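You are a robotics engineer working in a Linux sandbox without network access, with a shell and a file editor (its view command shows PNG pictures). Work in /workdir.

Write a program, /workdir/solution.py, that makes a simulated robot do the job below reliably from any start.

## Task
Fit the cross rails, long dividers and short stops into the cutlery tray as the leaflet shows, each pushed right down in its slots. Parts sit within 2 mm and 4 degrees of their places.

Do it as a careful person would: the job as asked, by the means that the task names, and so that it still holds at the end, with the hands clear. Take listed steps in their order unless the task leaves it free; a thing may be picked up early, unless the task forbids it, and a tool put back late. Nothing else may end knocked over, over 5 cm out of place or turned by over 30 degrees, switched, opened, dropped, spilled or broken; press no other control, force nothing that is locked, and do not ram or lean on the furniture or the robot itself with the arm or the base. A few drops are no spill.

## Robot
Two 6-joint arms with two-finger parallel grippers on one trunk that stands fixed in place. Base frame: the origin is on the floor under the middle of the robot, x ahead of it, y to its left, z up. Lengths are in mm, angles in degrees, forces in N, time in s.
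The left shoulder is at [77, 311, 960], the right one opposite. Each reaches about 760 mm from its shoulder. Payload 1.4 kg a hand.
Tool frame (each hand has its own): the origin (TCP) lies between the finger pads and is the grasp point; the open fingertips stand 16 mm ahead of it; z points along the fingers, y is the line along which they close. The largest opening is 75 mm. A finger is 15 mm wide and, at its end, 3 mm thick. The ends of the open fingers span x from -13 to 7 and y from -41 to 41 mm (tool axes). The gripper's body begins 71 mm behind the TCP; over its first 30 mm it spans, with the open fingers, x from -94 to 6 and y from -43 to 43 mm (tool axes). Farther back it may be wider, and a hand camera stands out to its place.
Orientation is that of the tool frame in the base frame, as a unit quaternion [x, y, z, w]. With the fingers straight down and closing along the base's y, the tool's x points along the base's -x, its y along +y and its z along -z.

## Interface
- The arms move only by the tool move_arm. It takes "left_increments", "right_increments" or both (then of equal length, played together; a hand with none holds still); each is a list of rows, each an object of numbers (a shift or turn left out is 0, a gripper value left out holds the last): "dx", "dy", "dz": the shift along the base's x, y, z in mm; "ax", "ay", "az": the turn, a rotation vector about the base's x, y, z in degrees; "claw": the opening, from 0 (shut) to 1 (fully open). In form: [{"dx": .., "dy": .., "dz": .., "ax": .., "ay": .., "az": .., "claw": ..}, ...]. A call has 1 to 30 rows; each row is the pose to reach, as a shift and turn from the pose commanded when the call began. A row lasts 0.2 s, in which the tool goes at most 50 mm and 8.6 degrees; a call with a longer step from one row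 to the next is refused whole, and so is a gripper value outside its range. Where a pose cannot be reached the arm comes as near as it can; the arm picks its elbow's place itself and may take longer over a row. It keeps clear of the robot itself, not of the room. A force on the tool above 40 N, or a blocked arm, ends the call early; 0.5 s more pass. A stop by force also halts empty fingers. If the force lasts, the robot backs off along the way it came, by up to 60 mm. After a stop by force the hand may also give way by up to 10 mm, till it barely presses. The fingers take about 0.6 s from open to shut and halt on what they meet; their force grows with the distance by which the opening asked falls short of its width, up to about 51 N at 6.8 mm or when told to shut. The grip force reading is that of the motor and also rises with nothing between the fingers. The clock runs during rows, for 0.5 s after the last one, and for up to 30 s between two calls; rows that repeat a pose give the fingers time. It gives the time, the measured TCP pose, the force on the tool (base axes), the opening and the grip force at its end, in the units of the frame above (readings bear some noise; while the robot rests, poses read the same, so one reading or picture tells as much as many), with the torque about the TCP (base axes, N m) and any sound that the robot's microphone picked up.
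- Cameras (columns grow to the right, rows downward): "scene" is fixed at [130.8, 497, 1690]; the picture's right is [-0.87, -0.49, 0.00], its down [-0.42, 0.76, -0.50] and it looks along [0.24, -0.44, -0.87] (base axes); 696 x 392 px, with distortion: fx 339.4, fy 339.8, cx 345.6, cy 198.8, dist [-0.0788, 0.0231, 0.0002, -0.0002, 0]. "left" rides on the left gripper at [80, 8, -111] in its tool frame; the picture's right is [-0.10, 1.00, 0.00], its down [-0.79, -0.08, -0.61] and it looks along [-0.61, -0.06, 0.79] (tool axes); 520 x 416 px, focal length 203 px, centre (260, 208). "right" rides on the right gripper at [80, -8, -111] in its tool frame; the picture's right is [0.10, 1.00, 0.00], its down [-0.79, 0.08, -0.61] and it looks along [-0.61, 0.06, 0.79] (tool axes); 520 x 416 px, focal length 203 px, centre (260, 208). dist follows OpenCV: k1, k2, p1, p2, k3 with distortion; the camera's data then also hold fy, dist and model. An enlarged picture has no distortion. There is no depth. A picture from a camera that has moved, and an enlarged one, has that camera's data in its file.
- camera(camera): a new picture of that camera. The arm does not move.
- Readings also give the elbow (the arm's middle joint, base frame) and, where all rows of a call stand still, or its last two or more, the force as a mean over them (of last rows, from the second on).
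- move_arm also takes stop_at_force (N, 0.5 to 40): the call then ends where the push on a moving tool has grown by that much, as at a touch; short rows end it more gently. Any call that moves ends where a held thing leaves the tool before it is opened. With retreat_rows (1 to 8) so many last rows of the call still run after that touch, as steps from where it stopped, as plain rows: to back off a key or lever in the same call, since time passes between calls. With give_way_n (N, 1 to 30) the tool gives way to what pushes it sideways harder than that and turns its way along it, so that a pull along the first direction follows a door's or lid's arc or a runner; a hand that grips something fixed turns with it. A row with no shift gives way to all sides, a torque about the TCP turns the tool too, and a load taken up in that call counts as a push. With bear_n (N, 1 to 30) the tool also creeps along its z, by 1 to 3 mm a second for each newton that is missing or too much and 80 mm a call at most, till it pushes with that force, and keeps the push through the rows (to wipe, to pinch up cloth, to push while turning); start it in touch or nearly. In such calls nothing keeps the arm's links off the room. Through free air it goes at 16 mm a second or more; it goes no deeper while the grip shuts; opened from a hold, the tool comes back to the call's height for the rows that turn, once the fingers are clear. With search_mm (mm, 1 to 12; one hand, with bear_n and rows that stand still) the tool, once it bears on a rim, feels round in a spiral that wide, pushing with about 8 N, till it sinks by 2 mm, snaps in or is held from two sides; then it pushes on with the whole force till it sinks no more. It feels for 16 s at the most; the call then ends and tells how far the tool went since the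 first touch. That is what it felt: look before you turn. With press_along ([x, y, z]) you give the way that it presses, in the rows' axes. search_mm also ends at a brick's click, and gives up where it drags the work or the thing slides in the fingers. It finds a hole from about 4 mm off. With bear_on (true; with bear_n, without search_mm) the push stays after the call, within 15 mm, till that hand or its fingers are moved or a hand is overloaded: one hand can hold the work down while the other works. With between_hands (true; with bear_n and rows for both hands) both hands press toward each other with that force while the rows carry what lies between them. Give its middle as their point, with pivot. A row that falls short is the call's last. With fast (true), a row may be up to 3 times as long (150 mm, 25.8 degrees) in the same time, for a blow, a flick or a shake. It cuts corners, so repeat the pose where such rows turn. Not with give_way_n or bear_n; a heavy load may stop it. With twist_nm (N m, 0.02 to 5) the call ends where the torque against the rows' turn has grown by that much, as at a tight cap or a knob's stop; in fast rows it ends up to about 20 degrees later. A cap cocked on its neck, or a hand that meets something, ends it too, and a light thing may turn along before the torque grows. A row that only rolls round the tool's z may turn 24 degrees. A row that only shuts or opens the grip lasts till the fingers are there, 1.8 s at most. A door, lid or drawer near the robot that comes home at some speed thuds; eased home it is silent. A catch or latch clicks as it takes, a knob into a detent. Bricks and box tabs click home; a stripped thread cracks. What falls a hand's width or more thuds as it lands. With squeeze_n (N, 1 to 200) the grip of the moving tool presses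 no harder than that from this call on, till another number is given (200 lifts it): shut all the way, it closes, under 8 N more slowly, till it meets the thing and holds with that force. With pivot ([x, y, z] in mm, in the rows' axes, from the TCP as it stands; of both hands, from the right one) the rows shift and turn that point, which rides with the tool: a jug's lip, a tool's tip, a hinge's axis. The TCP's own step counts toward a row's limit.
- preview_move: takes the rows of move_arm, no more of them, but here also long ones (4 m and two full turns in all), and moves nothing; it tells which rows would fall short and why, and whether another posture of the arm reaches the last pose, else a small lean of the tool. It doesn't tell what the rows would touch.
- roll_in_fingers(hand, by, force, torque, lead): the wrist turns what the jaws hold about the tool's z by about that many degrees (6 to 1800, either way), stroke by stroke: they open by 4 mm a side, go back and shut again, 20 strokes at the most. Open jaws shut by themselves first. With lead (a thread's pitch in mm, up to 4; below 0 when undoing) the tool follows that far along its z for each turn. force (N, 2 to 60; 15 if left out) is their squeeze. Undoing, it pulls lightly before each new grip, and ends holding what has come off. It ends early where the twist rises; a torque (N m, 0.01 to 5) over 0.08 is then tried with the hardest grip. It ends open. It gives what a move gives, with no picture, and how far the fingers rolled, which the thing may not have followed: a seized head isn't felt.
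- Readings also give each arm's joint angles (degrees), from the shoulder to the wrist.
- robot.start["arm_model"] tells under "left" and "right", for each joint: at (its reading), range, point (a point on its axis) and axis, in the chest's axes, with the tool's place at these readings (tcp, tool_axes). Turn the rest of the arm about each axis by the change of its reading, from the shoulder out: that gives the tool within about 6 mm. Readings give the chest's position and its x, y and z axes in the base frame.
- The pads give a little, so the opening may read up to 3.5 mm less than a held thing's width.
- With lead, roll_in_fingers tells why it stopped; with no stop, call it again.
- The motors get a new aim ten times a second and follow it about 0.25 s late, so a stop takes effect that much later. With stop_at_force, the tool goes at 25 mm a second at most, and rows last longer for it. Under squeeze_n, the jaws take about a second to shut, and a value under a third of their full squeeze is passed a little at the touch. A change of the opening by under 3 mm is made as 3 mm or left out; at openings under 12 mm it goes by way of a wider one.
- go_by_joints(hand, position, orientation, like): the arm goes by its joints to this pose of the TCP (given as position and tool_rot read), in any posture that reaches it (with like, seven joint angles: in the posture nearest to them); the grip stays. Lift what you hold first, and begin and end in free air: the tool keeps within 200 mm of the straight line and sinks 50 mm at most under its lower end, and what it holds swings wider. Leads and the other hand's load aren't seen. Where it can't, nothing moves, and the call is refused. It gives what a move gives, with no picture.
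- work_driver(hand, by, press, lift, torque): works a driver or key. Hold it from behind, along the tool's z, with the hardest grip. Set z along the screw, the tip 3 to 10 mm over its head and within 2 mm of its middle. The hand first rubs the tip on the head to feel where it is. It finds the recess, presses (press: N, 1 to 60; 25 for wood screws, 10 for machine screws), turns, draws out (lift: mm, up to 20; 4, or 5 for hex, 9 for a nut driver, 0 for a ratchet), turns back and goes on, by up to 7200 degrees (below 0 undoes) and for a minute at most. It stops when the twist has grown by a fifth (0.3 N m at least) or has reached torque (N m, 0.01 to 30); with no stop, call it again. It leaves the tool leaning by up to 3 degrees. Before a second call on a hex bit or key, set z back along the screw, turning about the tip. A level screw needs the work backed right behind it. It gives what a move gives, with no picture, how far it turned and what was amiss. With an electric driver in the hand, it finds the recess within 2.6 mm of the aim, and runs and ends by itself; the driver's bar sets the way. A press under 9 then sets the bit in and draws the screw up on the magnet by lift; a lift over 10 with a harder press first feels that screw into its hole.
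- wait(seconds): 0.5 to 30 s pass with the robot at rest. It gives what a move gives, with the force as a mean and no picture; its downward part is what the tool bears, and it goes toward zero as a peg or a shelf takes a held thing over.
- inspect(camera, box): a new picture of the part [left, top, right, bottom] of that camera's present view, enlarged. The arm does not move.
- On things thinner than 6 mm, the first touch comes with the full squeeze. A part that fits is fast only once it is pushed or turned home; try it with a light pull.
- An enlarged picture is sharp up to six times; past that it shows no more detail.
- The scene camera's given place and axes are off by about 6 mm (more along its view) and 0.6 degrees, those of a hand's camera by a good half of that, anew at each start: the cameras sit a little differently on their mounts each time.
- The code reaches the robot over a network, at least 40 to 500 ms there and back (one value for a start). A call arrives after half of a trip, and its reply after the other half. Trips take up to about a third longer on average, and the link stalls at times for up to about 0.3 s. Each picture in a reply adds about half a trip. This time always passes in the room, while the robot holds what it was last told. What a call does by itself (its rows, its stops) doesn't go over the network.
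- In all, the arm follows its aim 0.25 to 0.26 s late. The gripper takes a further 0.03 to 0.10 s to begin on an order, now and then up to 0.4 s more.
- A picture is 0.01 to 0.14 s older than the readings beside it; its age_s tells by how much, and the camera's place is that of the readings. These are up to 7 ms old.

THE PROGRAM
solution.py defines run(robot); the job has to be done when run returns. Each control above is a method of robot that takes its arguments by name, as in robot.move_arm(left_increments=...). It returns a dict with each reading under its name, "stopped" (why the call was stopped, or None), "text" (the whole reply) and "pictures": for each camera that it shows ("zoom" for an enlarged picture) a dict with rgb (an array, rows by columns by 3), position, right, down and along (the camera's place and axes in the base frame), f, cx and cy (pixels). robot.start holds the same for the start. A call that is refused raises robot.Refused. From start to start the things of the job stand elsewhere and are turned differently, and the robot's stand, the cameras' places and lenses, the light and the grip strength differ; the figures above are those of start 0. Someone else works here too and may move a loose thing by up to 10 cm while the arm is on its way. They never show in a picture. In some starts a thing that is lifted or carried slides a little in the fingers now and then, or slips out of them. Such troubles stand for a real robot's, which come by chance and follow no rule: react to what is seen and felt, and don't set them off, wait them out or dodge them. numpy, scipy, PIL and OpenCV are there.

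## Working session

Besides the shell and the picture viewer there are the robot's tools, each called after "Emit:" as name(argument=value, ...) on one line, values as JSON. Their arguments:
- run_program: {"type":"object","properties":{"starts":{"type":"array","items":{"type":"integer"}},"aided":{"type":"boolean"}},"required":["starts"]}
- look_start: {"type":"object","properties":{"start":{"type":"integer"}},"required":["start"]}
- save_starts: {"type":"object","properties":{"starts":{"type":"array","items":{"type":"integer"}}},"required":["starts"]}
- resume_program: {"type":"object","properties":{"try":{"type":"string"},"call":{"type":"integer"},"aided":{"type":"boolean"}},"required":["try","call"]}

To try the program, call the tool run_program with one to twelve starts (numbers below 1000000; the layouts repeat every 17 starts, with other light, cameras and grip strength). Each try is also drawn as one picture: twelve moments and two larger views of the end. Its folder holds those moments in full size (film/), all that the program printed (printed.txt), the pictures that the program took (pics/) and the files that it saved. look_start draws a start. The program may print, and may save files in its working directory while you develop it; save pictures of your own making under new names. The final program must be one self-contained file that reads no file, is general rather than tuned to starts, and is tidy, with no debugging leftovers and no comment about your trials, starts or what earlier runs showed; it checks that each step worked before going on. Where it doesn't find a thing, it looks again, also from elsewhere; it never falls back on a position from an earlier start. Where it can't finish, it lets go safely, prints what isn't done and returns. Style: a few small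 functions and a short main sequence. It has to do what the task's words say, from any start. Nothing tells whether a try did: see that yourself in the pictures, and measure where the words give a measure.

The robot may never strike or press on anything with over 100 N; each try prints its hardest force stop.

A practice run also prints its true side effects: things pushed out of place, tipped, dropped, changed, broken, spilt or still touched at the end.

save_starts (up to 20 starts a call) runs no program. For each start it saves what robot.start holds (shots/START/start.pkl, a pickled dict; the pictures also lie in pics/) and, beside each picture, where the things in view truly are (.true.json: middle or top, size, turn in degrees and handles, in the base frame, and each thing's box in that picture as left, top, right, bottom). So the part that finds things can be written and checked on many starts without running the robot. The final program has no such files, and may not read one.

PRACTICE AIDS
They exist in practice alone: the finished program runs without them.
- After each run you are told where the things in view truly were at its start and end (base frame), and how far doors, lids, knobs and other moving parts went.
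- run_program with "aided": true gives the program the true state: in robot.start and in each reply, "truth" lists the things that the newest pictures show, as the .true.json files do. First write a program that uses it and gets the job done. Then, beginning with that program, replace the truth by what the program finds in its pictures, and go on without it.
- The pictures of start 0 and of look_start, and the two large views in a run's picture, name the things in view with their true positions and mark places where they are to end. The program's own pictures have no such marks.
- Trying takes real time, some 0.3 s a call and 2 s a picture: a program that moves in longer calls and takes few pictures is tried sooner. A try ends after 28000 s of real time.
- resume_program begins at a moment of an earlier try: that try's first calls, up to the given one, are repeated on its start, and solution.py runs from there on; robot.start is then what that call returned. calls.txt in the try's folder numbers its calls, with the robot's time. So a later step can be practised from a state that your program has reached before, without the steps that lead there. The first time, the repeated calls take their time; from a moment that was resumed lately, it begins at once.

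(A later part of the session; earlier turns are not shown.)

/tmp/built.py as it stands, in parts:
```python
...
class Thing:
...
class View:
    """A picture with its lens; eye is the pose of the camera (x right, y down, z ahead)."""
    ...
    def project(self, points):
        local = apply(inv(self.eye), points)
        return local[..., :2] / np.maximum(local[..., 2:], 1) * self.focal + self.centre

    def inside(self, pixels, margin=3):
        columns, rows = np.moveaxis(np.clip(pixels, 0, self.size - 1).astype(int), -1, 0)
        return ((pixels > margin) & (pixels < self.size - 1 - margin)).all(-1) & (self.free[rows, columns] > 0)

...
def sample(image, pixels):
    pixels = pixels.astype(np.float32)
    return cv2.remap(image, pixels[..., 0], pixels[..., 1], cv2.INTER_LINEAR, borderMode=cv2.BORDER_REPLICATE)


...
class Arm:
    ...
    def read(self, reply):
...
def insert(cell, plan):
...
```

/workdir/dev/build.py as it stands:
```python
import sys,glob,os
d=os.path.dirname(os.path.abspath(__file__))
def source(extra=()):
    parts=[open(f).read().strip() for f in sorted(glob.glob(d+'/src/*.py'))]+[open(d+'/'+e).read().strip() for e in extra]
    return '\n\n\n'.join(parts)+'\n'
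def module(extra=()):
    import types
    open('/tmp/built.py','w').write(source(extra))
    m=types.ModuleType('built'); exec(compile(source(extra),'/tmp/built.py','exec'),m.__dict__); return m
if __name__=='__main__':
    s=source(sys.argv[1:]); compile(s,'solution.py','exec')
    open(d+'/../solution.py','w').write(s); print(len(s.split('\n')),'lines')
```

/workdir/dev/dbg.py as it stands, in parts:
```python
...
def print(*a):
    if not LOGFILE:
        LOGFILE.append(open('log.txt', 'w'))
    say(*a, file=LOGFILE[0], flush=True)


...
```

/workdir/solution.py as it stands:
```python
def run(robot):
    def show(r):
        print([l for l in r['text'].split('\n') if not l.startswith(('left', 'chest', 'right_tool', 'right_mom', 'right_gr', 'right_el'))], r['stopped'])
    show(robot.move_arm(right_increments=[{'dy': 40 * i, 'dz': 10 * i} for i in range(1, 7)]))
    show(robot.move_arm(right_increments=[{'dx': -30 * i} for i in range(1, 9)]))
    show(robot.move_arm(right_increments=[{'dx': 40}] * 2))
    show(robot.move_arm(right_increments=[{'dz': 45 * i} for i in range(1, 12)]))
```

View /tmp/m.png

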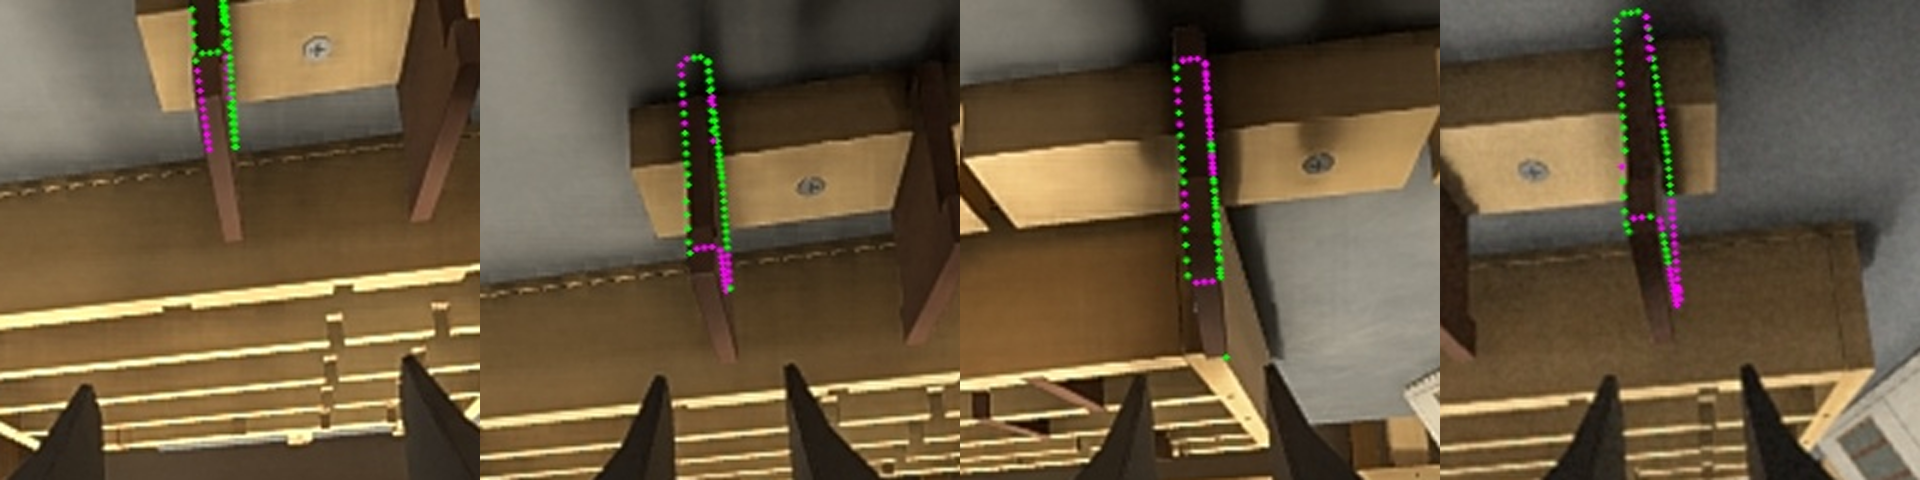

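```bash
cd /workdir/dev && cat > data.py <<'E'
import pickle,glob,json,re,numpy as np,cv2
def pics(run):
    return sorted(glob.glob(run+'/pics/*.png'))
def load(V,run,n):
    """the view of debug picture n, with its things"""
    D=load.cache.get(run) or load.cache.setdefault(run,pickle.load(open(run+'/dump.pkl','rb')))
    d=D[n]
    calls=[int(l.split()[0]) for l in open(run+'/calls.txt') if l.split()[-1] in('camera','inspect')]
    f=pics(run)[calls.index(d['call'])+len(pics(run))-len(calls)]
    j=json.load(open(f[:-4]+'.json'))
    rgb=cv2.imread(f)[:,:,::-1]
    v=V.View(dict(rgb=rgb,f=j['f'],cx=j['cx'],cy=j['cy']),d['eye'])
    v.free=np.unpackbits(d['free'])[:v.free.size].reshape(v.free.shape).copy()
    S={s.name:s for s in (V.TRAY,V.RAIL,V.DIVIDER,V.STOP)}
    things=[V.Thing(S[n],p) for n,p in d['things']]
    return v,things,[things[i] for i in d['movers']]
load.cache={}
E
cat > /tmp/t1.py <<'E'
import sys; sys.path.insert(0,'/workdir/dev')
import build,data,pickle,numpy as np,cv2,json
V=build.module(['dbg.py'])
run='/workdir/runs/013_start4'
print(data.pics(run)[:8]); print(open(data.pics(run)[5][:-4]+'.json').read()[:400])
X,Y=np.meshgrid(np.arange(100,850,3.),np.arange(-750,750,3.))
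def likeness(view,pts,colours):
    px=view.project(pts); c=V.sample(np.log(view.rgb+15),px)
    out=0
    for col in colours:
        d=c-np.log(np.add(col,15)); m=d.mean(-1,keepdims=True)
        out=np.maximum(out,np.exp(-((d-m)**2).sum(-1)/0.15**2-m[...,0]**2/0.5**2))
    return out,view.inside(px)
rows=[]
for s in (4,14,6,13):
    run='/workdir/runs/013_start%d'%s
    views=[data.load(V,run,n)[0] for n in range(1,9)]
    row=[]
    for sh in (V.RAIL,V.DIVIDER,V.STOP):
        m=1
        for h,cols in ((1,sh.colours[:1]),(0.6,sh.colours)):
            pts=np.stack([X,Y,np.full(X.shape,744+h*sh.size[2])],-1)
            l,w=map(np.array,zip(*[likeness(v,pts,cols) for v in views]))
            m=m*(l*w).sum(0)/(w.sum(0)+0.5)
        row.append(np.clip(m**.5*300,0,255))
    rows.append(np.hstack(row))
cv2.imwrite('/tmp/m.png',np.vstack([np.hstack(rows[:2]),np.hstack(rows[2:])]))
E
python3 /tmp/t1.py; cat /tmp/sim/log.txt >/dev/null
```

```text
['/workdir/runs/013_start4/pics/000_left.png', '/workdir/runs/013_start4/pics/000_right.png', '/workdir/runs/013_start4/pics/000_scene.png', '/workdir/runs/013_start4/pics/003_zoom.png', '/workdir/runs/013_start4/pics/004_zoom.png', '/workdir/runs/013_start4/pics/005_left.png', '/workdir/runs/013_start4/pics/006_right.png', '/workdir/runs/013_start4/pics/009_left.png']
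{"position": [189.6, 427.6, 1098.5], "right": [0.097, 0.9953, 0.0003], "down": [0.7893, -0.0772, 0.6091], "along": [0.6062, -0.0588, -0.7931], "f": 203.3, "cx": 260.0, "cy": 208.0, "age_s": 0.045}[ WARN:0@5.316] global loadsave.cpp:1063 imwrite_ Unsupported depth image for selected encoder is fallbacked to CV_8U.
```

View /tmp/m.png

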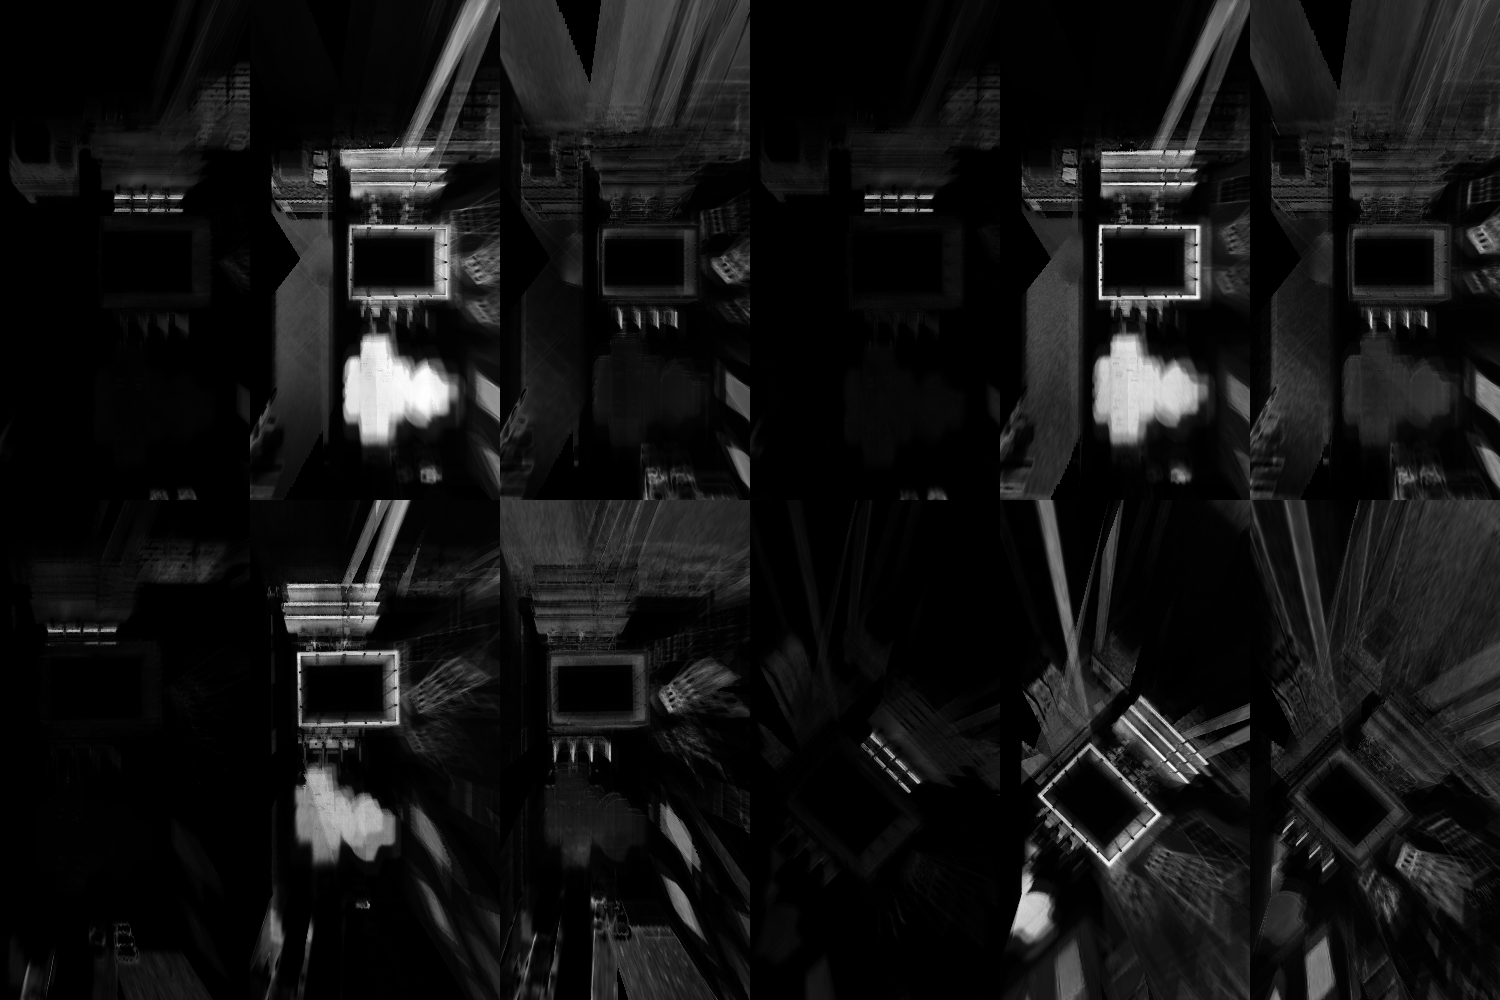

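```bash
cd /workdir/dev; ls -la . src; cat build.py; wc -l src/*.py; cat src/a_geometry.py src/b_vision.py
```

```text
.:
total 84
drwxr-xr-x 3 agent agent  4096 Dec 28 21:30 .
drwxr-xr-x 7 agent agent  4096 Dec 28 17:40 ..
-rw-r--r-- 1 agent agent  2076 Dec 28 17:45 base.py
-rw-r--r-- 1 agent agent   605 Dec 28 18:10 build.py
-rw-r--r-- 1 agent agent   850 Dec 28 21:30 data.py
-rw-r--r-- 1 agent agent  4074 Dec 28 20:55 dbg.py
-rw-r--r-- 1 agent agent  1125 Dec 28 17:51 draw.py
-rw-r--r-- 1 agent agent  3386 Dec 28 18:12 exp1.py
-rw-r--r-- 1 agent agent  1403 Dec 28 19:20 exp2.py
-rw-r--r-- 1 agent agent  2841 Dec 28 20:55 exp3.py
-rw-r--r-- 1 agent agent  1230 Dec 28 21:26 exp5.py
-rw-r--r-- 1 agent agent  2897 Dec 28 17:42 kin.py
-rw-r--r-- 1 agent agent   643 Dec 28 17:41 mont.py
-rw-r--r-- 1 agent agent   955 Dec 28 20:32 plans.py
-rw-r--r-- 1 agent agent  2789 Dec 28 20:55 sim.py
drwxr-xr-x 2 agent agent  4096 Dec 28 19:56 src
-rw-r--r-- 1 agent agent   871 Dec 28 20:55 st.py
-rw-r--r-- 1 agent agent  1183 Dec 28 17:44 util.py
-rw-r--r-- 1 agent agent 11996 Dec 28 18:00 vis.py

src:
total 68
drwxr-xr-x 2 agent agent  4096 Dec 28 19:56 .
drwxr-xr-x 3 agent agent  4096 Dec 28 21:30 ..
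-rw-r--r-- 1 agent agent  4320 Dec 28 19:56 a_geometry.py
-rw-r--r-- 1 agent agent  8981 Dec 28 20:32 b_vision.py
-rw-r--r-- 1 agent agent 11642 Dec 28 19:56 c_arm.py
-rw-r--r-- 1 agent agent  7569 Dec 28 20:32 d_cell.py
-rw-r--r-- 1 agent agent  5187 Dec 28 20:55 e_plan.py
-rw-r--r-- 1 agent agent  9664 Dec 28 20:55 f_skills.py
import sys,glob,os
d=os.path.dirname(os.path.abspath(__file__))
def source(extra=()):
    parts=[open(f).read().strip() for f in sorted(glob.glob(d+'/src/*.py'))]+[open(d+'/'+e).read().strip() for e in extra]
    return '\n\n\n'.join(parts)+'\n'
def module(extra=()):
    import types
    open('/tmp/built.py','w').write(source(extra))
    m=types.ModuleType('built'); exec(compile(source(extra),'/tmp/built.py','exec'),m.__dict__); return m
if __name__=='__main__':
    s=source(sys.argv[1:]); compile(s,'solution.py','exec')
    open(d+'/../solution.py','w').write(s); print(len(s.split('\n')),'lines')
  105 src/a_geometry.py
  154 src/b_vision.py
  231 src/c_arm.py
  163 src/d_cell.py
  103 src/e_plan.py
  206 src/f_skills.py
  962 total
"""Fits the cross rails, long dividers and short stops into the cutlery tray."""
from collections import namedtuple
from itertools import product

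import cv2
import numpy as np
from scipy.ndimage import maximum_filter
from scipy.optimize import least_squares, linear_sum_assignment
from scipy.spatial import cKDTree
from scipy.spatial.transform import Rotation

TABLE_Z = 740
TABLE_COLOUR = (120, 123, 127)
WOOD = ((225, 190, 120), (130, 98, 54))
FELT = (160, 172, 168)
RED = ((200, 110, 70), (105, 48, 28))
BROWN = ((118, 76, 60), (62, 37, 27))
RAIL_X, STOP_X, DIVIDER_Y = (-90, -10), (50, 95), (51.5, 0, -51.5)


def pose(position=(0, 0, 0), turn=(0, 0, 0)):
    matrix = np.eye(4)
    matrix[:3, :3] = Rotation.from_rotvec(turn, degrees=True).as_matrix()
    matrix[:3, 3] = position
    return matrix


def twist(matrix):
    return np.r_[matrix[:3, 3], Rotation.from_matrix(matrix[:3, :3]).as_rotvec(degrees=True)]


def apply(matrix, points):
    return np.asarray(points, float) @ matrix[:3, :3].T + matrix[:3, 3]


def unit(vectors):
    return vectors / (np.linalg.norm(vectors, axis=-1, keepdims=True) + 1e-12)


inv = np.linalg.inv


class Shape:
    """A block with cuts, as boxes and as points along its edges. The origin is the middle of its foot."""

    def __init__(self, name, size, cuts, colours, spacing):
        self.name, self.size, self.colours = name, np.array(size, float), colours
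        x, y, z = self.size
        block = np.array([(-x / 2, x / 2), (-y / 2, y / 2), (0, z)])
        cuts = np.sort(np.array(cuts, float), axis=2).clip(block[:, :1], block[:, 1:])
        grid = [np.unique(np.r_[block[a], cuts[:, a].ravel()]) for a in range(3)]
        middles = np.stack(np.meshgrid(*[(g[1:] + g[:-1]) / 2 for g in grid], indexing='ij'), -1)[..., None, :]
        solid = ~((middles > cuts[:, :, 0]) & (middles < cuts[:, :, 1])).all(-1).any(-1)
        self.boxes = self.merge_cells(grid, solid.copy())
        self.points, self.tangents = self.sample_edges(grid, np.pad(solid, 1).astype(int), spacing)

    @staticmethod
    def merge_cells(grid, solid):
        boxes = []
        while solid.any():
            low = np.argwhere(solid)[0]
            high = low + 1
            for axis in np.eye(3, dtype=int):
                while (high + axis <= solid.shape).all() and solid[tuple(map(slice, low, high + axis))].all():
                    high = high + axis
            solid[tuple(map(slice, low, high))] = False
            boxes.append([[grid[a][corner[a]] for a in range(3)] for corner in (low, high)])
        return np.array(boxes)

    @staticmethod
    def sample_edges(grid, solid, spacing):
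        points, tangents = [], []
        for axis in range(3):
            b, c = [a for a in range(3) if a != axis]
            cells = np.moveaxis(solid, axis, -1)
            odd = (cells[1:, 1:] + cells[:-1, 1:] + cells[1:, :-1] + cells[:-1, :-1]) % 2
            for i, j in np.argwhere(odd.any(-1)):
                for low, high in grid[axis][np.flatnonzero(np.diff(odd[i, j]))].reshape(-1, 2):
                    for along in np.linspace(low + 1.5, high - 1.5, max(3, int((high - low) / spacing))):
                        point = np.zeros(3)
                        point[[axis, b, c]] = along, grid[b][i], grid[c][j]
                        points.append(point)
                        tangents.append(np.eye(3)[axis])
        return np.array(points), np.array(tangents)


def span(middle, width):
    return middle - width / 2, middle + width / 2


TRAY = Shape('tray', (300, 220, 56),
             [((-140, 140), (-100, 100), (6, 56))]
             + [(span(x, 10.8), (-104, 104), (6, 56)) for x in RAIL_X]
             + [(span(x, 6.8), (-106, 106), (44, 56)) for x in STOP_X]
             + [((-144, 144), span(y, 6.8), (6, 56)) for y in DIVIDER_Y], WOOD, 6)
RAIL = Shape('cross rail', (207, 10, 22), [(span(x, 6.8), (-5, 5), (11, 22)) for x in DIVIDER_Y], RED, 4)
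DIVIDER = Shape('long divider', (287, 6, 50),
                [(span(x, 10.8), (-3, 3), (0, 11)) for x in RAIL_X]
                + [(span(x, 6.8), (-3, 3), (38, 50)) for x in STOP_X], WOOD, 5)
STOP = Shape('short stop', (56, 6, 50), [((s * 22, s * 28), (-3, 3), (0, 38)) for s in (1, -1)], BROWN, 2.5)


class Thing:
    def __init__(self, shape, place):
        self.shape, self.pose = shape, place
class View:
    """A picture with its lens; eye is the pose of the camera (x right, y down, z ahead)."""

    def __init__(self, picture, eye):
        self.rgb, self.eye = picture['rgb'].astype(np.float32), eye
        self.soft = np.log(cv2.GaussianBlur(self.rgb, (0, 0), 1.3) + 15)
        self.focal, self.centre = picture['f'], np.array([picture['cx'], picture['cy']]) - 0.5
        self.size = np.array(self.rgb.shape[1::-1])
        self.free = np.ones(self.rgb.shape[:2], np.uint8)

    def project(self, points):
        local = apply(inv(self.eye), points)
        return local[..., :2] / np.maximum(local[..., 2:], 1) * self.focal + self.centre

    def inside(self, pixels, margin=3):
        columns, rows = np.moveaxis(np.clip(pixels, 0, self.size - 1).astype(int), -1, 0)
        return ((pixels > margin) & (pixels < self.size - 1 - margin)).all(-1) & (self.free[rows, columns] > 0)

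    def hide(self, lumps):
        """Leave out what lies behind these convex lumps of the robot."""
        for lump in lumps:
            lump = lump[apply(inv(self.eye), lump)[:, 2] > 25]
            if len(lump) > 2:
                hull = cv2.convexHull(self.project(lump).astype(np.int32))
                cv2.fillConvexPoly(self.free, hull, 0)
                cv2.polylines(self.free, [hull], True, 0, 5)
        return self


Edges = namedtuple('Edges', 'view points normals steps weights')


def sample(image, pixels):
    pixels = pixels.astype(np.float32)
    return cv2.remap(image, pixels[..., 0], pixels[..., 1], cv2.INTER_LINEAR, borderMode=cv2.BORDER_REPLICATE)


def cast(origin, targets, things):
    """For rays through the targets: how far they get (1 at the target) and the colour that they meet."""
    reach = np.full(len(targets), np.inf)
    colour = np.tile(np.array(TABLE_COLOUR, float), (len(targets), 1))
    for thing in things:
        back = inv(thing.pose)
        start = apply(back, origin)
        rays = apply(back, targets) - start + 1e-9
        ends = ((thing.shape.boxes - start)[:, :, :, None] / rays.T).astype(np.float32)
        entries, leave = np.minimum(ends[:, 0], ends[:, 1]), np.maximum(ends[:, 0], ends[:, 1]).min(1)
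        enter = entries.max(1)
        enter = np.where((enter < leave) & (enter > 0), enter, np.inf)
        first, index = enter.argmin(0), np.arange(len(targets))
        distance = enter[first, index]
        top = np.abs(thing.pose[2, entries[first, :, index].argmax(1)]) > 0.7
        shade = np.where(top[:, None], *thing.shape.colours)
        if thing.shape is TRAY:
            shade[top & (start[2] + np.minimum(distance, 9) * rays[:, 2] < 7)] = FELT
        nearer = distance < reach
        reach[nearer], colour[nearer] = distance[nearer], shade[nearer]
    return reach, colour


def visible_edges(view, movers, things):
    """Edge points of the movers that the view shows, their normals in the picture and the colour step across.

    Their weights favour the short edges, which alone tell where a long part lies lengthwise."""
    points = np.vstack([apply(m.pose, m.shape.points) for m in movers])
    tangents = np.vstack([m.shape.tangents @ m.pose[:3, :3].T for m in movers])
    origin = view.eye[:3, 3]
    keep = view.inside(view.project(points)) & (np.abs((unit(points - origin) * tangents).sum(1)) < 0.97)
    points, tangents = points[keep], tangents[keep]
    distance = np.linalg.norm(points - origin, axis=1)
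    keep = cast(origin, points, things)[0] > 1 - 0.5 / distance
    points, tangents, distance = points[keep], tangents[keep], distance[keep]
    aside = unit(np.cross(tangents, points - origin)) * np.maximum(0.6, 1.2 * distance / view.focal)[:, None]
    step = np.log(cast(origin, points + aside, things)[1] / cast(origin, points - aside, things)[1])
    keep = np.linalg.norm(step, axis=1) > 0.3
    points, tangents, aside, step = points[keep], tangents[keep], aside[keep], step[keep]
    pixels = view.project(points)
    normals = unit(view.project(points + 0.1 * tangents) - pixels)[:, ::-1] * (1, -1)
    normals *= np.sign(((view.project(points + aside) - pixels) * normals).sum(1, keepdims=True))
    lengthwise = np.abs(tangents @ movers[0].pose[:3, 0]) > 0.7
    weights = (np.where(lengthwise, lengthwise.sum(), (~lengthwise).sum()) + 10) ** -0.5
    return Edges(view, points, normals, unit(step), weights)


def find_edges(view, pixels, normals, steps, reach):
    """How far along each normal the expected colour step lies, and how clear it is (0 to 1)."""
    offsets = np.arange(-reach - 2, reach + 2.01, 0.5)
    line = pixels[:, None] + offsets[:, None] * normals[:, None]
    along = (normals[:, ::-1] * (1, -1))[:, None]
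    colours = sum(sample(view.rgb, line + shift * along) for shift in (-1.5, 0, 1.5)) / 3
    rise = colours[:, 4:] + colours[:, 3:-1] - colours[:, 1:-3] - colours[:, :-4]
    level = colours.mean(1, keepdims=True) + 15
    rise = (rise / level * steps[:, None]).sum(-1)
    before, here, after = rise[:, :-2], rise[:, 1:-1], rise[:, 2:]
    offsets = offsets[3:-3]
    clear = np.where((here >= before) & (here > after), np.clip(here / 0.5, 0, 2), 0)
    best = (np.sqrt(clear) * np.exp(-(offsets / (reach + 1)) ** 2)).argmax(1)
    before, here, after, clear = (a[np.arange(len(best)), best] for a in (before, here, after, clear))
    fraction = np.clip((before - after) / (2 * np.minimum(before - 2 * here + after, -1e-9)), -1, 1)
    return offsets[best] + 0.5 * fraction, np.clip(clear * 1.3 - 0.3, 0, 1)


def fit_edges(edges, frame, start, spread, reaches=(5, 3, 2)):
    """The share of the edges that fit, and the motion that lays them on the pictures'.

    It is sought from start on; start and its likely error, spread, are shifts and turns in the given frame."""
    state, prior = np.array(start, float), np.diag(1 / np.array(spread, float) ** 2)
    nudges = [frame @ pose(*np.split(0.01 * e, 2)) @ inv(frame) for e in np.eye(6)]
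    for reach in reaches:
        slopes, gaps, clear = [], [], []
        for view, points, normals, steps, _ in edges:
            points = apply(frame @ pose(state[:3], state[3:]) @ inv(frame), points)
            pixels = view.project(points)
            gap, weight = find_edges(view, pixels, normals, steps, reach)
            slopes.append(np.transpose([((view.project(apply(n, points)) - pixels) * normals).sum(1) / 0.01 for n in nudges]))
            gaps.append(gap)
            clear.append(weight * view.inside(pixels))
        slopes, gaps, clear = np.vstack(slopes), np.concatenate(gaps), np.concatenate(clear)
        change = np.zeros(6)
        for scale in np.geomspace(reach, max(0.5, reach / 5), 6):
            weight = clear / (1 + ((gaps - slopes @ change) / scale) ** 2) ** 2 / (2 * scale) ** 2
            normal = (slopes.T * weight) @ slopes + prior
            change = np.linalg.solve(normal, (slopes.T * weight) @ gaps - prior @ (state - start))
        state += change
    fits = (np.abs(gaps - slopes @ change) < 1.2) & (clear > 0.1)
    return np.average(fits, weights=np.concatenate([edge.weights for edge in edges])), frame @ pose(state[:3], state[3:]) @ inv(frame)


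def likely_starts(edges, frame, reach, stride, count=4):
    """The shifts and turns of a lattice in the given frame at which the edges come closest to the pictures'."""
    lattice = np.stack(np.meshgrid(*[np.arange(-(r // s), r // s + 1) * s for r, s in zip(reach, stride)], indexing='ij'), -1)
    starts = lattice.reshape(-1, 6)
    turns = Rotation.from_rotvec(starts[:, 3:], degrees=True).as_matrix()
    score = np.zeros(len(starts))
    for view, points, normals, steps, weights in edges:
        chosen = np.searchsorted(weights.cumsum(), np.linspace(0, 0.999, min(160, len(points))) * weights.sum())
        pixels = view.project(apply(frame, apply(inv(frame), points[chosen]) @ turns.transpose(0, 2, 1) + starts[:, None, :3]))
        aside = 1.7 * normals[chosen]
        rise = ((sample(view.soft, pixels + aside) - sample(view.soft, pixels - aside)) * steps[chosen]).sum(-1)
        score += (np.clip(rise, -0.1, 0.35) * view.inside(pixels)).mean(1) * weights.sum()
    peaks = np.flatnonzero(score == maximum_filter(score.reshape(lattice.shape[:-1]), 3).ravel())
    return list(starts[peaks[np.argsort(-score[peaks])[:count]]])


def match(views, movers, things, frame, spread, reach=None, stride=None, loyalty=0.05):
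    """The share of the movers' edges that fit the views, and the motion that takes the movers there.

    A place that the search of the lattice finds must fit better by loyalty than the one near the present pose."""
    edges = [edge for edge in (visible_edges(view, movers, things) for view in views) if len(edge.points) > 3]
    if sum(len(edge.points) for edge in edges) < 15:
        return 0.0, np.eye(4)
    starts = [np.zeros(6)] + (likely_starts(edges, frame, reach, stride) if reach else [])
    fits = [fit_edges(edges, frame, start, spread) for start in starts]
    return max(fits, key=lambda fit: fit[0] + loyalty * (fit is fits[0]))
```

```bash
cd /workdir/dev; cat src/c_arm.py src/d_cell.py
```

```text
JOINTS = [0, 1, 3, 4, 5, 6]
STIFFNESS = np.radians([80, 80, 80, 12, 10, 10]) * 1000
FULL_OPENING = 75
DOWN = pose(turn=(0, 180, 0))
FINGER_OUTLINE = [((7.3, 20.8, -49), (7.1, 6.4, -14.2)), ((7.1, 6.4, -14.2), (6.9, 1.9, 12)),
                  ((6.9, 1.9, 12), (5, 0.7, 15.4)), ((-2.6, -0.6, 16), (-30.2, 0.2, -15.7))]


def corners(xs, ys, zs):
    return np.stack(np.meshgrid(xs, ys, zs), -1).reshape(-1, 3).astype(float)


FINGER_Z, FINGER_BACK, FINGER_THICK = (-70, -46, -35, -15, 16), (-94, -94, -58, -31, -4), (28, 22, 16, 6.5, 3)
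FINGER = [corners(np.linspace(np.interp(z, FINGER_Z, FINGER_BACK), 7, 9), (0, np.interp(z, FINGER_Z, FINGER_THICK)), z)
          for z in np.linspace(16, -70, 17)]
PALM = corners(np.linspace(-94, 6, 6), np.linspace(-43, 43, 6), (-71, -101))
WRIST = corners((-75, -13), (-31, 31), (-101, -170))
CAMERA = corners((70, 83, 96), np.linspace(-20, 20, 5), (-104, -132))
JOINT = corners((-40, 40), (-40, 40), (-40, 40))


def hand_lumps(opening):
    """The hand as convex lumps, in the tool's frame."""
    pieces = [np.vstack(FINGER[first:first + 5]) + (0, opening / 2, 0) for first in range(0, 16, 4)]
    return [piece * (1, sign, 1) for piece in pieces for sign in (1, -1)] + [PALM, WRIST, CAMERA]


def hand_pose(position, heading, lean=0):
    """Fingers down, leaning forward along the heading; the camera is behind them."""
    return pose(position, (0, 0, heading)) @ pose(turn=(0, -lean, 0)) @ DOWN


def gap(first, second):
    """Shift and turn from one pose to another, in the base's axes."""
    turn = Rotation.from_matrix(second[:3, :3] @ first[:3, :3].T).as_rotvec(degrees=True)
    return np.r_[second[:3, 3] - first[:3, 3], turn]


def nudged(place, step):
    """The pose shifted, and turned about its own origin, in the base's axes."""
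    moved = pose(turn=step[3:]) @ place
    moved[:3, 3] = place[:3, 3] + step[:3]
    return moved


def frame_of(position, axes):
    place = pose(position)
    place[:3, :3] = Rotation.from_matrix(np.transpose(axes)).as_matrix()
    return place


class Arm:
    """Joint angles and aims are as the motors read them; tool poses are true ones, as far as the camera has shown.

    offsets and base come from the calibration; fix corrects what is left at the place where the hand now works."""

    def __init__(self, robot, side):
        self.robot, self.side = robot, side
        model = {key: np.array(value) for key, value in robot.start['arm_model'][side].items()}
        self.zero, self.limits = model['at'][JOINTS], model['range'][JOINTS]
        self.pivots, self.axes = model['point'][JOINTS] + robot.start['chest position'], unit(model['axis'][JOINTS])
        self.rest = frame_of(model['tcp'] + robot.start['chest position'], model['tool_axes'])
        self.sign = np.sign(self.pivots[0, 1])
        self.offsets, self.base, self.fix, self.sag = np.zeros(6), np.eye(4), np.eye(4), np.zeros(6)
        self.held, self.hold = None, None
        self.read(robot.start)
        self.aim = self.reading
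        self.lens = robot.start['pictures'][side]
        self.mount = inv(self.tool) @ frame_of(self.lens['position'], [self.lens[key] for key in ('right', 'down', 'along')])
        self.finger_share = 0.5

    def chain(self, joints):
        """The tool's pose, its Jacobian (per radian) and a point on each joint's axis."""
        turns = Rotation.from_rotvec(self.axes * (joints - self.zero)[:, None], degrees=True).as_matrix()
        link, step, pivots, axes = np.eye(4), np.eye(4), np.zeros((6, 3)), np.zeros((6, 3))
        for i, turn in enumerate(turns):
            pivots[i], axes[i] = apply(link, self.pivots[i]), link[:3, :3] @ self.axes[i]
            step[:3, :3], step[:3, 3] = turn, self.pivots[i] - turn @ self.pivots[i]
            link = link @ step
        tool = link @ self.rest
        return tool, np.vstack([np.cross(axes, tool[:3, 3] - pivots).T, axes.T]), pivots

    def inverse(self, tool, joints, limits):
        weights = np.array([1, 1, 1, 200, 200, 200.0])
        for _ in range(40):
            reached, jacobian, _ = self.chain(joints)
            miss = gap(reached, tool)
            miss = np.r_[miss[:3], np.radians(miss[3:])] * weights
            if np.linalg.norm(miss) < 0.02:
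                break
            jacobian = jacobian * weights[:, None]
            step = np.degrees(jacobian.T @ np.linalg.solve(jacobian @ jacobian.T + 100 * np.eye(6), miss))
            joints = np.clip(joints + step * min(1, 20 / np.abs(step).max()), *limits.T)
        return joints, np.linalg.norm(miss)

    def solve(self, tool, seed=None, margin=2):
        """The joint angles for a true pose, and by how much they miss it."""
        seed = self.joints if seed is None else seed
        limits = self.limits + self.offsets[:, None] + (margin, -margin)
        joints, miss = self.inverse(inv(self.fix @ self.base) @ tool, seed + self.offsets, limits)
        return joints - self.offsets, miss

    def tool_at(self, joints):
        return self.fix @ self.base @ self.chain(joints + self.offsets)[0]

    @property
    def tool(self):
        return self.tool_at(self.joints)

    @property
    def eye(self):
        return self.tool @ self.mount

    def lumps(self, joints=None):
        """The hand and the arm's links as convex lumps."""
        joints = self.joints if joints is None else joints
        tool, pivots = self.tool_at(joints), self.chain(joints)[2]
        links = [np.vstack([JOINT + point for point in np.linspace(pivots[i], pivots[i + 1], 4)]) for i in (1, 2, 3)]
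        return [apply(tool, lump) for lump in hand_lumps(self.opening)] + links

    def read(self, reply):
        self.reading = pose(reply[self.side + '_position'])
        self.reading[:3, :3] = Rotation.from_quat(reply[self.side + '_tool_rot']).as_matrix()
        angles = np.array(reply[self.side + '_joint angles'])[JOINTS]
        self.joints = self.inverse(self.reading, angles, self.limits + (-9, 9))[0]
        self.opening = reply[self.side + '_gripper_width']
        self.force = np.array(reply[self.side + '_wrist_force'])
        self.correct(np.eye(4))

    def correct(self, motion):
        self.fix = motion @ self.fix
        if self.held:
            self.held.pose = self.tool @ self.hold

    def play(self, aims, opening=None):
        """Send aims as rows, in steps that the robot takes; False if it broke off."""
        steps = [self.aim]
        for aim in aims:
            start, way = steps[-1], gap(steps[-1], aim)
            count = int(max(np.linalg.norm(way[:3]) / 45, np.linalg.norm(way[3:]) / 8)) + 1
            steps += [nudged(start, way * (i + 1) / count) for i in range(count)]
        for first in range(1, len(steps), 30):
            batch = steps[first:first + 30]
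            rows = [dict(zip(('dx', 'dy', 'dz', 'ax', 'ay', 'az'), gap(self.aim, aim).tolist())) for aim in batch]
            if opening is not None:
                rows[0]['claw'] = opening / FULL_OPENING
            reply = self.robot.move_arm(**{self.side + '_increments': rows})
            self.read(reply)
            self.aim = self.reading if reply['stopped'] else batch[-1]
            if reply['stopped']:
                return False
        return True

    def line(self, start, end, speed):
        """Aims within reach that take the tool along a straight line, easing in and out."""
        first, last = (self.inverse(aim, seed, self.limits)[0] for aim, seed in ((start, self.joints), (end, self.zero)))
        way = gap(start, end)
        turn = np.linalg.norm(way[3:])
        count = int(7.5 * max(np.linalg.norm(way[:3]), 6 * turn, 3 * np.abs(last - first).max()) / speed) + 1
        aims = []
        for share in np.arange(1, count + 1) / count:
            share = share ** 2 * (3 - 2 * share)
            aim, joints = nudged(start, share * way), first + share * (last - first)
            if turn > 120:
                aim[:3, :3] = self.chain(joints)[0][:3, :3]
            aims.append(self.chain(self.inverse(aim, joints, self.limits + (1, -1))[0])[0])
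        return aims

    def aim_for(self, tool, push=np.zeros(6)):
        """The soft joints' aim must lead them for the tool to rest at this pose and exert this force and moment."""
        reading, jacobian, _ = self.chain(self.solve(tool)[0])
        lead = jacobian @ (jacobian.T @ push / STIFFNESS)
        return nudged(reading, self.sag + np.r_[np.radians(lead[:3]), lead[3:]])

    def move(self, *tools, speed=170, opening=None, pause=1):
        """Through free air."""
        aims = [self.aim]
        for tool in tools:
            aims += self.line(aims[-1], self.aim_for(tool), speed)
        done = self.play(aims[1:] + aims[-1:] * pause, opening)
        self.sag += 0.25 * np.clip(gap(self.reading, self.aim) - self.sag, -4, 4)
        return done

    def settle(self, tool, within=1.0, tries=4):
        """Work the soft joints' lag off, till the tool rests at this pose."""
        goal = self.chain(self.solve(tool)[0])[0]
        for _ in range(tries):
            miss = gap(self.reading, goal)
            if np.linalg.norm(miss * (1, 1, 0.6, 1, 1, 2)) < within:
                break
            self.play([nudged(self.aim, 0.8 * np.clip(miss, -6, 6))] * 2)

    def grip(self, opening):
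        self.play([self.aim] * 4, opening)

    def picture(self, point=None, times=1):
        """A picture from the hand's camera, enlarged round a point if one is given."""
        if point is None:
            picture = self.robot.camera(camera=self.side)['pictures'][self.side]
        else:
            lens = View(self.lens, self.eye)
            half = lens.size / times / 2
            middle = np.clip(lens.project(point), half, lens.size - half)
            box = np.r_[middle - half, middle + half].astype(int).tolist()
            picture = self.robot.inspect(camera=self.side, box=box)['pictures']['zoom']
        return View(picture, self.eye).hide(self.lumps()[:-3])

    def find_fingers(self, view):
        """Correct the camera's mount by where it sees the open fingers, if this view shows them best so far."""
        view = View({**self.lens, 'rgb': view.rgb}, self.mount)
        points, normals = [], []
        for sign, ends in product((1, -1), FINGER_OUTLINE):
            start, end = np.add(ends, (0, self.opening / 2, 0)) * (1, sign, 1)
            points += list(np.linspace(start, end, 14)[1:-1])
            normals += [unit(view.project(end) - view.project(start))[::-1] * (-sign, sign)] * 12
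        edges = [Edges(view, np.array(points), np.array(normals), np.full((len(points), 3), 0.577), np.ones(len(points)))]
        starts = likely_starts(edges, view.eye, (9, 9, 12, 0, 0, 0), (1.5, 1.5, 3, 1, 1, 1))
        share, motion = max((fit_edges(edges, view.eye, start, (3, 3, 3, 0.1, 0.1, 0.1)) for start in starts), key=lambda fit: fit[0])
        debug('fingers', share=share, moved=twist(inv(self.mount) @ inv(motion) @ self.mount))
        if share > self.finger_share:
            self.finger_share, self.mount = share, inv(motion) @ self.mount

    def calibrate(self, sightings):
        """Fit joint offsets and base to pairs of joint angles and true camera poses; gives how far each is missed."""
        def misses(values):
            self.offsets, self.base, self.fix = values[:6], pose(values[6:9], values[9:]), np.eye(4)
            return np.array([gap(self.tool_at(joints) @ self.mount, eye) for joints, eye in sightings]) * (1, 1, 1, 5, 5, 5)

        spread = (2.5,) * 6 + (20, 20, 4, 0.4, 0.4, 3)
        values = least_squares(lambda v: np.r_[misses(v).ravel(), v / spread], np.zeros(12)).x
        return np.abs(misses(values)).max(1)
SAFE_Z = TABLE_Z + 78


def yaw(place):
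    return np.degrees(np.arctan2(place[1, 0], place[0, 0]))


def level(place, z=None):
    return pose((*place[:2, 3], place[2, 3] if z is None else z), (0, 0, yaw(place)))


def raised(place, height):
    return pose((0, 0, height)) @ place


def viewpoint(arm, target, heading, lean, distance):
    """The tool pose at which the camera has the target in the free part of its picture."""
    tool = hand_pose((0, 0, 0), heading, lean)
    return pose(target - apply(tool @ arm.mount, distance * unit(np.array([0, -0.45, 1])))) @ tool


def reachable(arm, tools):
    """Those of these poses that are in free air and well within reach, each with its joint angles."""
    found = []
    for tool in tools:
        points = apply(tool, np.vstack(hand_lumps(FULL_OPENING)))
        if points[:, 2].min() > SAFE_Z + 30 and points[:, 0].min() > 170:
            joints, miss = arm.solve(tool, arm.zero, margin=12)
            if miss < 1:
                found.append((tool, joints))
    return found


def viewpoints(arm, target, distances):
    bearing = np.degrees(np.arctan2(*(target - arm.pivots[0])[1::-1]))
    return reachable(arm, [viewpoint(arm, target, bearing + turn, lean, distance)
                           for distance, lean, turn in product(distances, (0, 15, 30), (0, -40, 40, -80, 80))])


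class Cell:
    """What is known of the tray and the parts, and the arms that look at them."""

    def __init__(self, robot):
        self.arms = [Arm(robot, side) for side in ('left', 'right')]
        self.tray, self.loose, self.fitted = None, [], []

    @property
    def things(self):
        return [self.tray] + self.fitted + self.loose

    @property
    def middle(self):
        return raised(self.tray.pose, 50)[:3, 3]

    def other(self, arm):
        return self.arms[arm is self.arms[0]]

    def travel(self, arm, tool, opening=None):
        """Up, across and down."""
        points = np.vstack(hand_lumps(arm.opening) + ([apply(arm.hold, arm.held.shape.points)] if arm.held else []))
        rise, fall = (SAFE_Z - apply(end, points)[:, 2].min() for end in (arm.tool, tool))
        if rise > 5:
            arm.move(raised(arm.tool, rise), speed=120)
        arm.correct(inv(arm.fix))
        return arm.move(*([raised(tool, fall)] if fall > 5 else []), tool, opening=opening, pause=2)

    def park(self, arm):
        self.travel(arm, hand_pose((270, 420 * arm.sign, TABLE_Z + 250), 0))

    def place_eye(self, arm, view, doubt):
        """Correct the arm's pose, which is off by up to doubt degrees, by where its camera sees the tray."""
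        movers, stride = [self.tray] + self.fitted, np.degrees(3 / view.focal)
        spread = np.array((2, 2, 2, 0.5, 0.5, 0.5)) * doubt
        lattice = (0, 0, 4 * doubt, doubt + 0.5, doubt + 0.5, doubt - 1), (1, 1, 15, stride, stride, 2.5)
        share, motion = match([view], movers, self.things, view.eye, spread, *lattice)
        if share > 0.4:
            view.eye = inv(motion) @ view.eye
            share, motion = match([view], movers, self.things, view.eye, spread)
            view.eye = inv(motion) @ view.eye
        debug('eye', view, movers, self.things, share=share, moved=gap(arm.tool, view.eye @ inv(arm.mount)))
        if share > 0.6:
            arm.correct(view.eye @ inv(arm.eye))
        view.eye = arm.eye
        return share

    def calibrate(self, arm):
        """Look at the tray from well-spread postures and fit the arm's model to what the camera saw."""
        options = viewpoints(arm, self.middle, (260, 330))
        sightings = []
        for _ in range(8):
            seen = [joints for joints, _ in sightings]
            index = int(np.argmax([min(np.linalg.norm(joints - q) for q in seen) for _, joints in options])) if seen else 0
            self.travel(arm, options.pop(index)[0], FULL_OPENING)
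            view = arm.picture()
            arm.find_fingers(view)
            view.eye = arm.eye
            if self.place_eye(arm, view, 4 if seen else 8) > 0.7:
                sightings.append((arm.joints, view.eye))
                miss = arm.calibrate(sightings)
                debug('miss', joints=arm.joints, miss=miss, offsets=arm.offsets, base=twist(arm.base))
            if len(sightings) == 4 or not options:
                return

    def move_tray(self, motion):
        for thing in [self.tray] + self.fitted:
            thing.pose = motion @ thing.pose

    def observe(self, arm, part):
        """An enlarged view of a part at the tray from the idle hand; a shift along the table counts as the tray's."""
        middle = apply(part.pose, (0, 0, part.shape.size[2] / 3))
        times = 1.28 * np.linalg.norm(arm.eye[:3, 3] - middle) / (part.shape.size[0] / 2 + 100)
        view = arm.picture(middle, max(1.2, times)).hide(self.other(arm).lumps())
        fix = arm.fix
        if self.place_eye(arm, view, 2) < 0.6:
            return None
        shift = level(fix @ inv(arm.fix) @ self.tray.pose, TABLE_Z) @ inv(self.tray.pose)
        self.move_tray(shift)
        arm.correct(shift)
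        view.eye = arm.eye
        return view

    def make_room(self, worker, tools):
        """Park the idle arm if it is near the way of the working one through these poses."""
        idle = self.other(worker)
        tree = cKDTree(np.vstack(idle.lumps()))
        joints = np.linspace(*[worker.solve(tool, worker.zero)[0] for tool in tools], 4)
        if min(tree.query(np.vstack(worker.lumps(q)))[0].min() for q in joints) < 80:
            self.park(idle)

    def stand_by(self, arm, part):
        """Put the idle arm where it is clear of the working one and faces the part."""
        lumps = self.other(arm).lumps()
        tree, points = cKDTree(np.vstack(lumps)), apply(part.pose, part.shape.points)
        target = (points.mean(0) + self.middle) / 2

        def cost(option):
            tool, joints = option
            view = View(arm.lens, tool @ arm.mount).hide(lumps)
            sight = points.mean(0) - view.eye[:3, 3]
            hidden = 1 - view.inside(view.project(points)).mean()
            end_on = (unit(sight[:2]) @ part.pose[:2, 0]) ** 2
            room = tree.query(np.vstack(arm.lumps(joints)))[0].min()
            beyond = apply(inv(self.tray.pose) @ tool, PALM)[:, 0].max() - 150
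            return (8 * hidden + 6 * end_on + max(0, 90 - room) / 5 + max(0, beyond) / 10
                    + np.linalg.norm(sight) / 150 + np.abs(joints - arm.joints).max() / 100)

        options = reachable(arm, [viewpoint(arm, target, -arm.sign * heading, lean, distance)
                                  for heading, lean, distance in product(range(-15, 120, 15), (20, 33, 45), (290, 360, 450))])
        best = min(options + [(arm.tool, arm.joints)], key=cost)
        debug('post', tool=twist(best[0])[:3], heading=yaw(best[0] @ DOWN), joints=best[1], cost=cost(best), options=len(options))
        if np.abs(best[1] - arm.joints).max() > 1:
            self.travel(arm, best[0], FULL_OPENING)

    def see_part(self, part, views, frame, spread, *lattice):
        share, motion = match(views, [part], self.things, frame, spread, *lattice)
        before = part.pose
        if share > 0.3:
            part.pose = motion @ part.pose
            share, motion = match(views, [part], self.things, frame, np.array(spread) / 3)
        part.pose = motion @ part.pose if share > 0.4 else before
        for view in views:
            debug('part', view, [part], self.things, share=share, moved=twist(inv(frame) @ part.pose @ inv(before) @ frame))
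        return share
```

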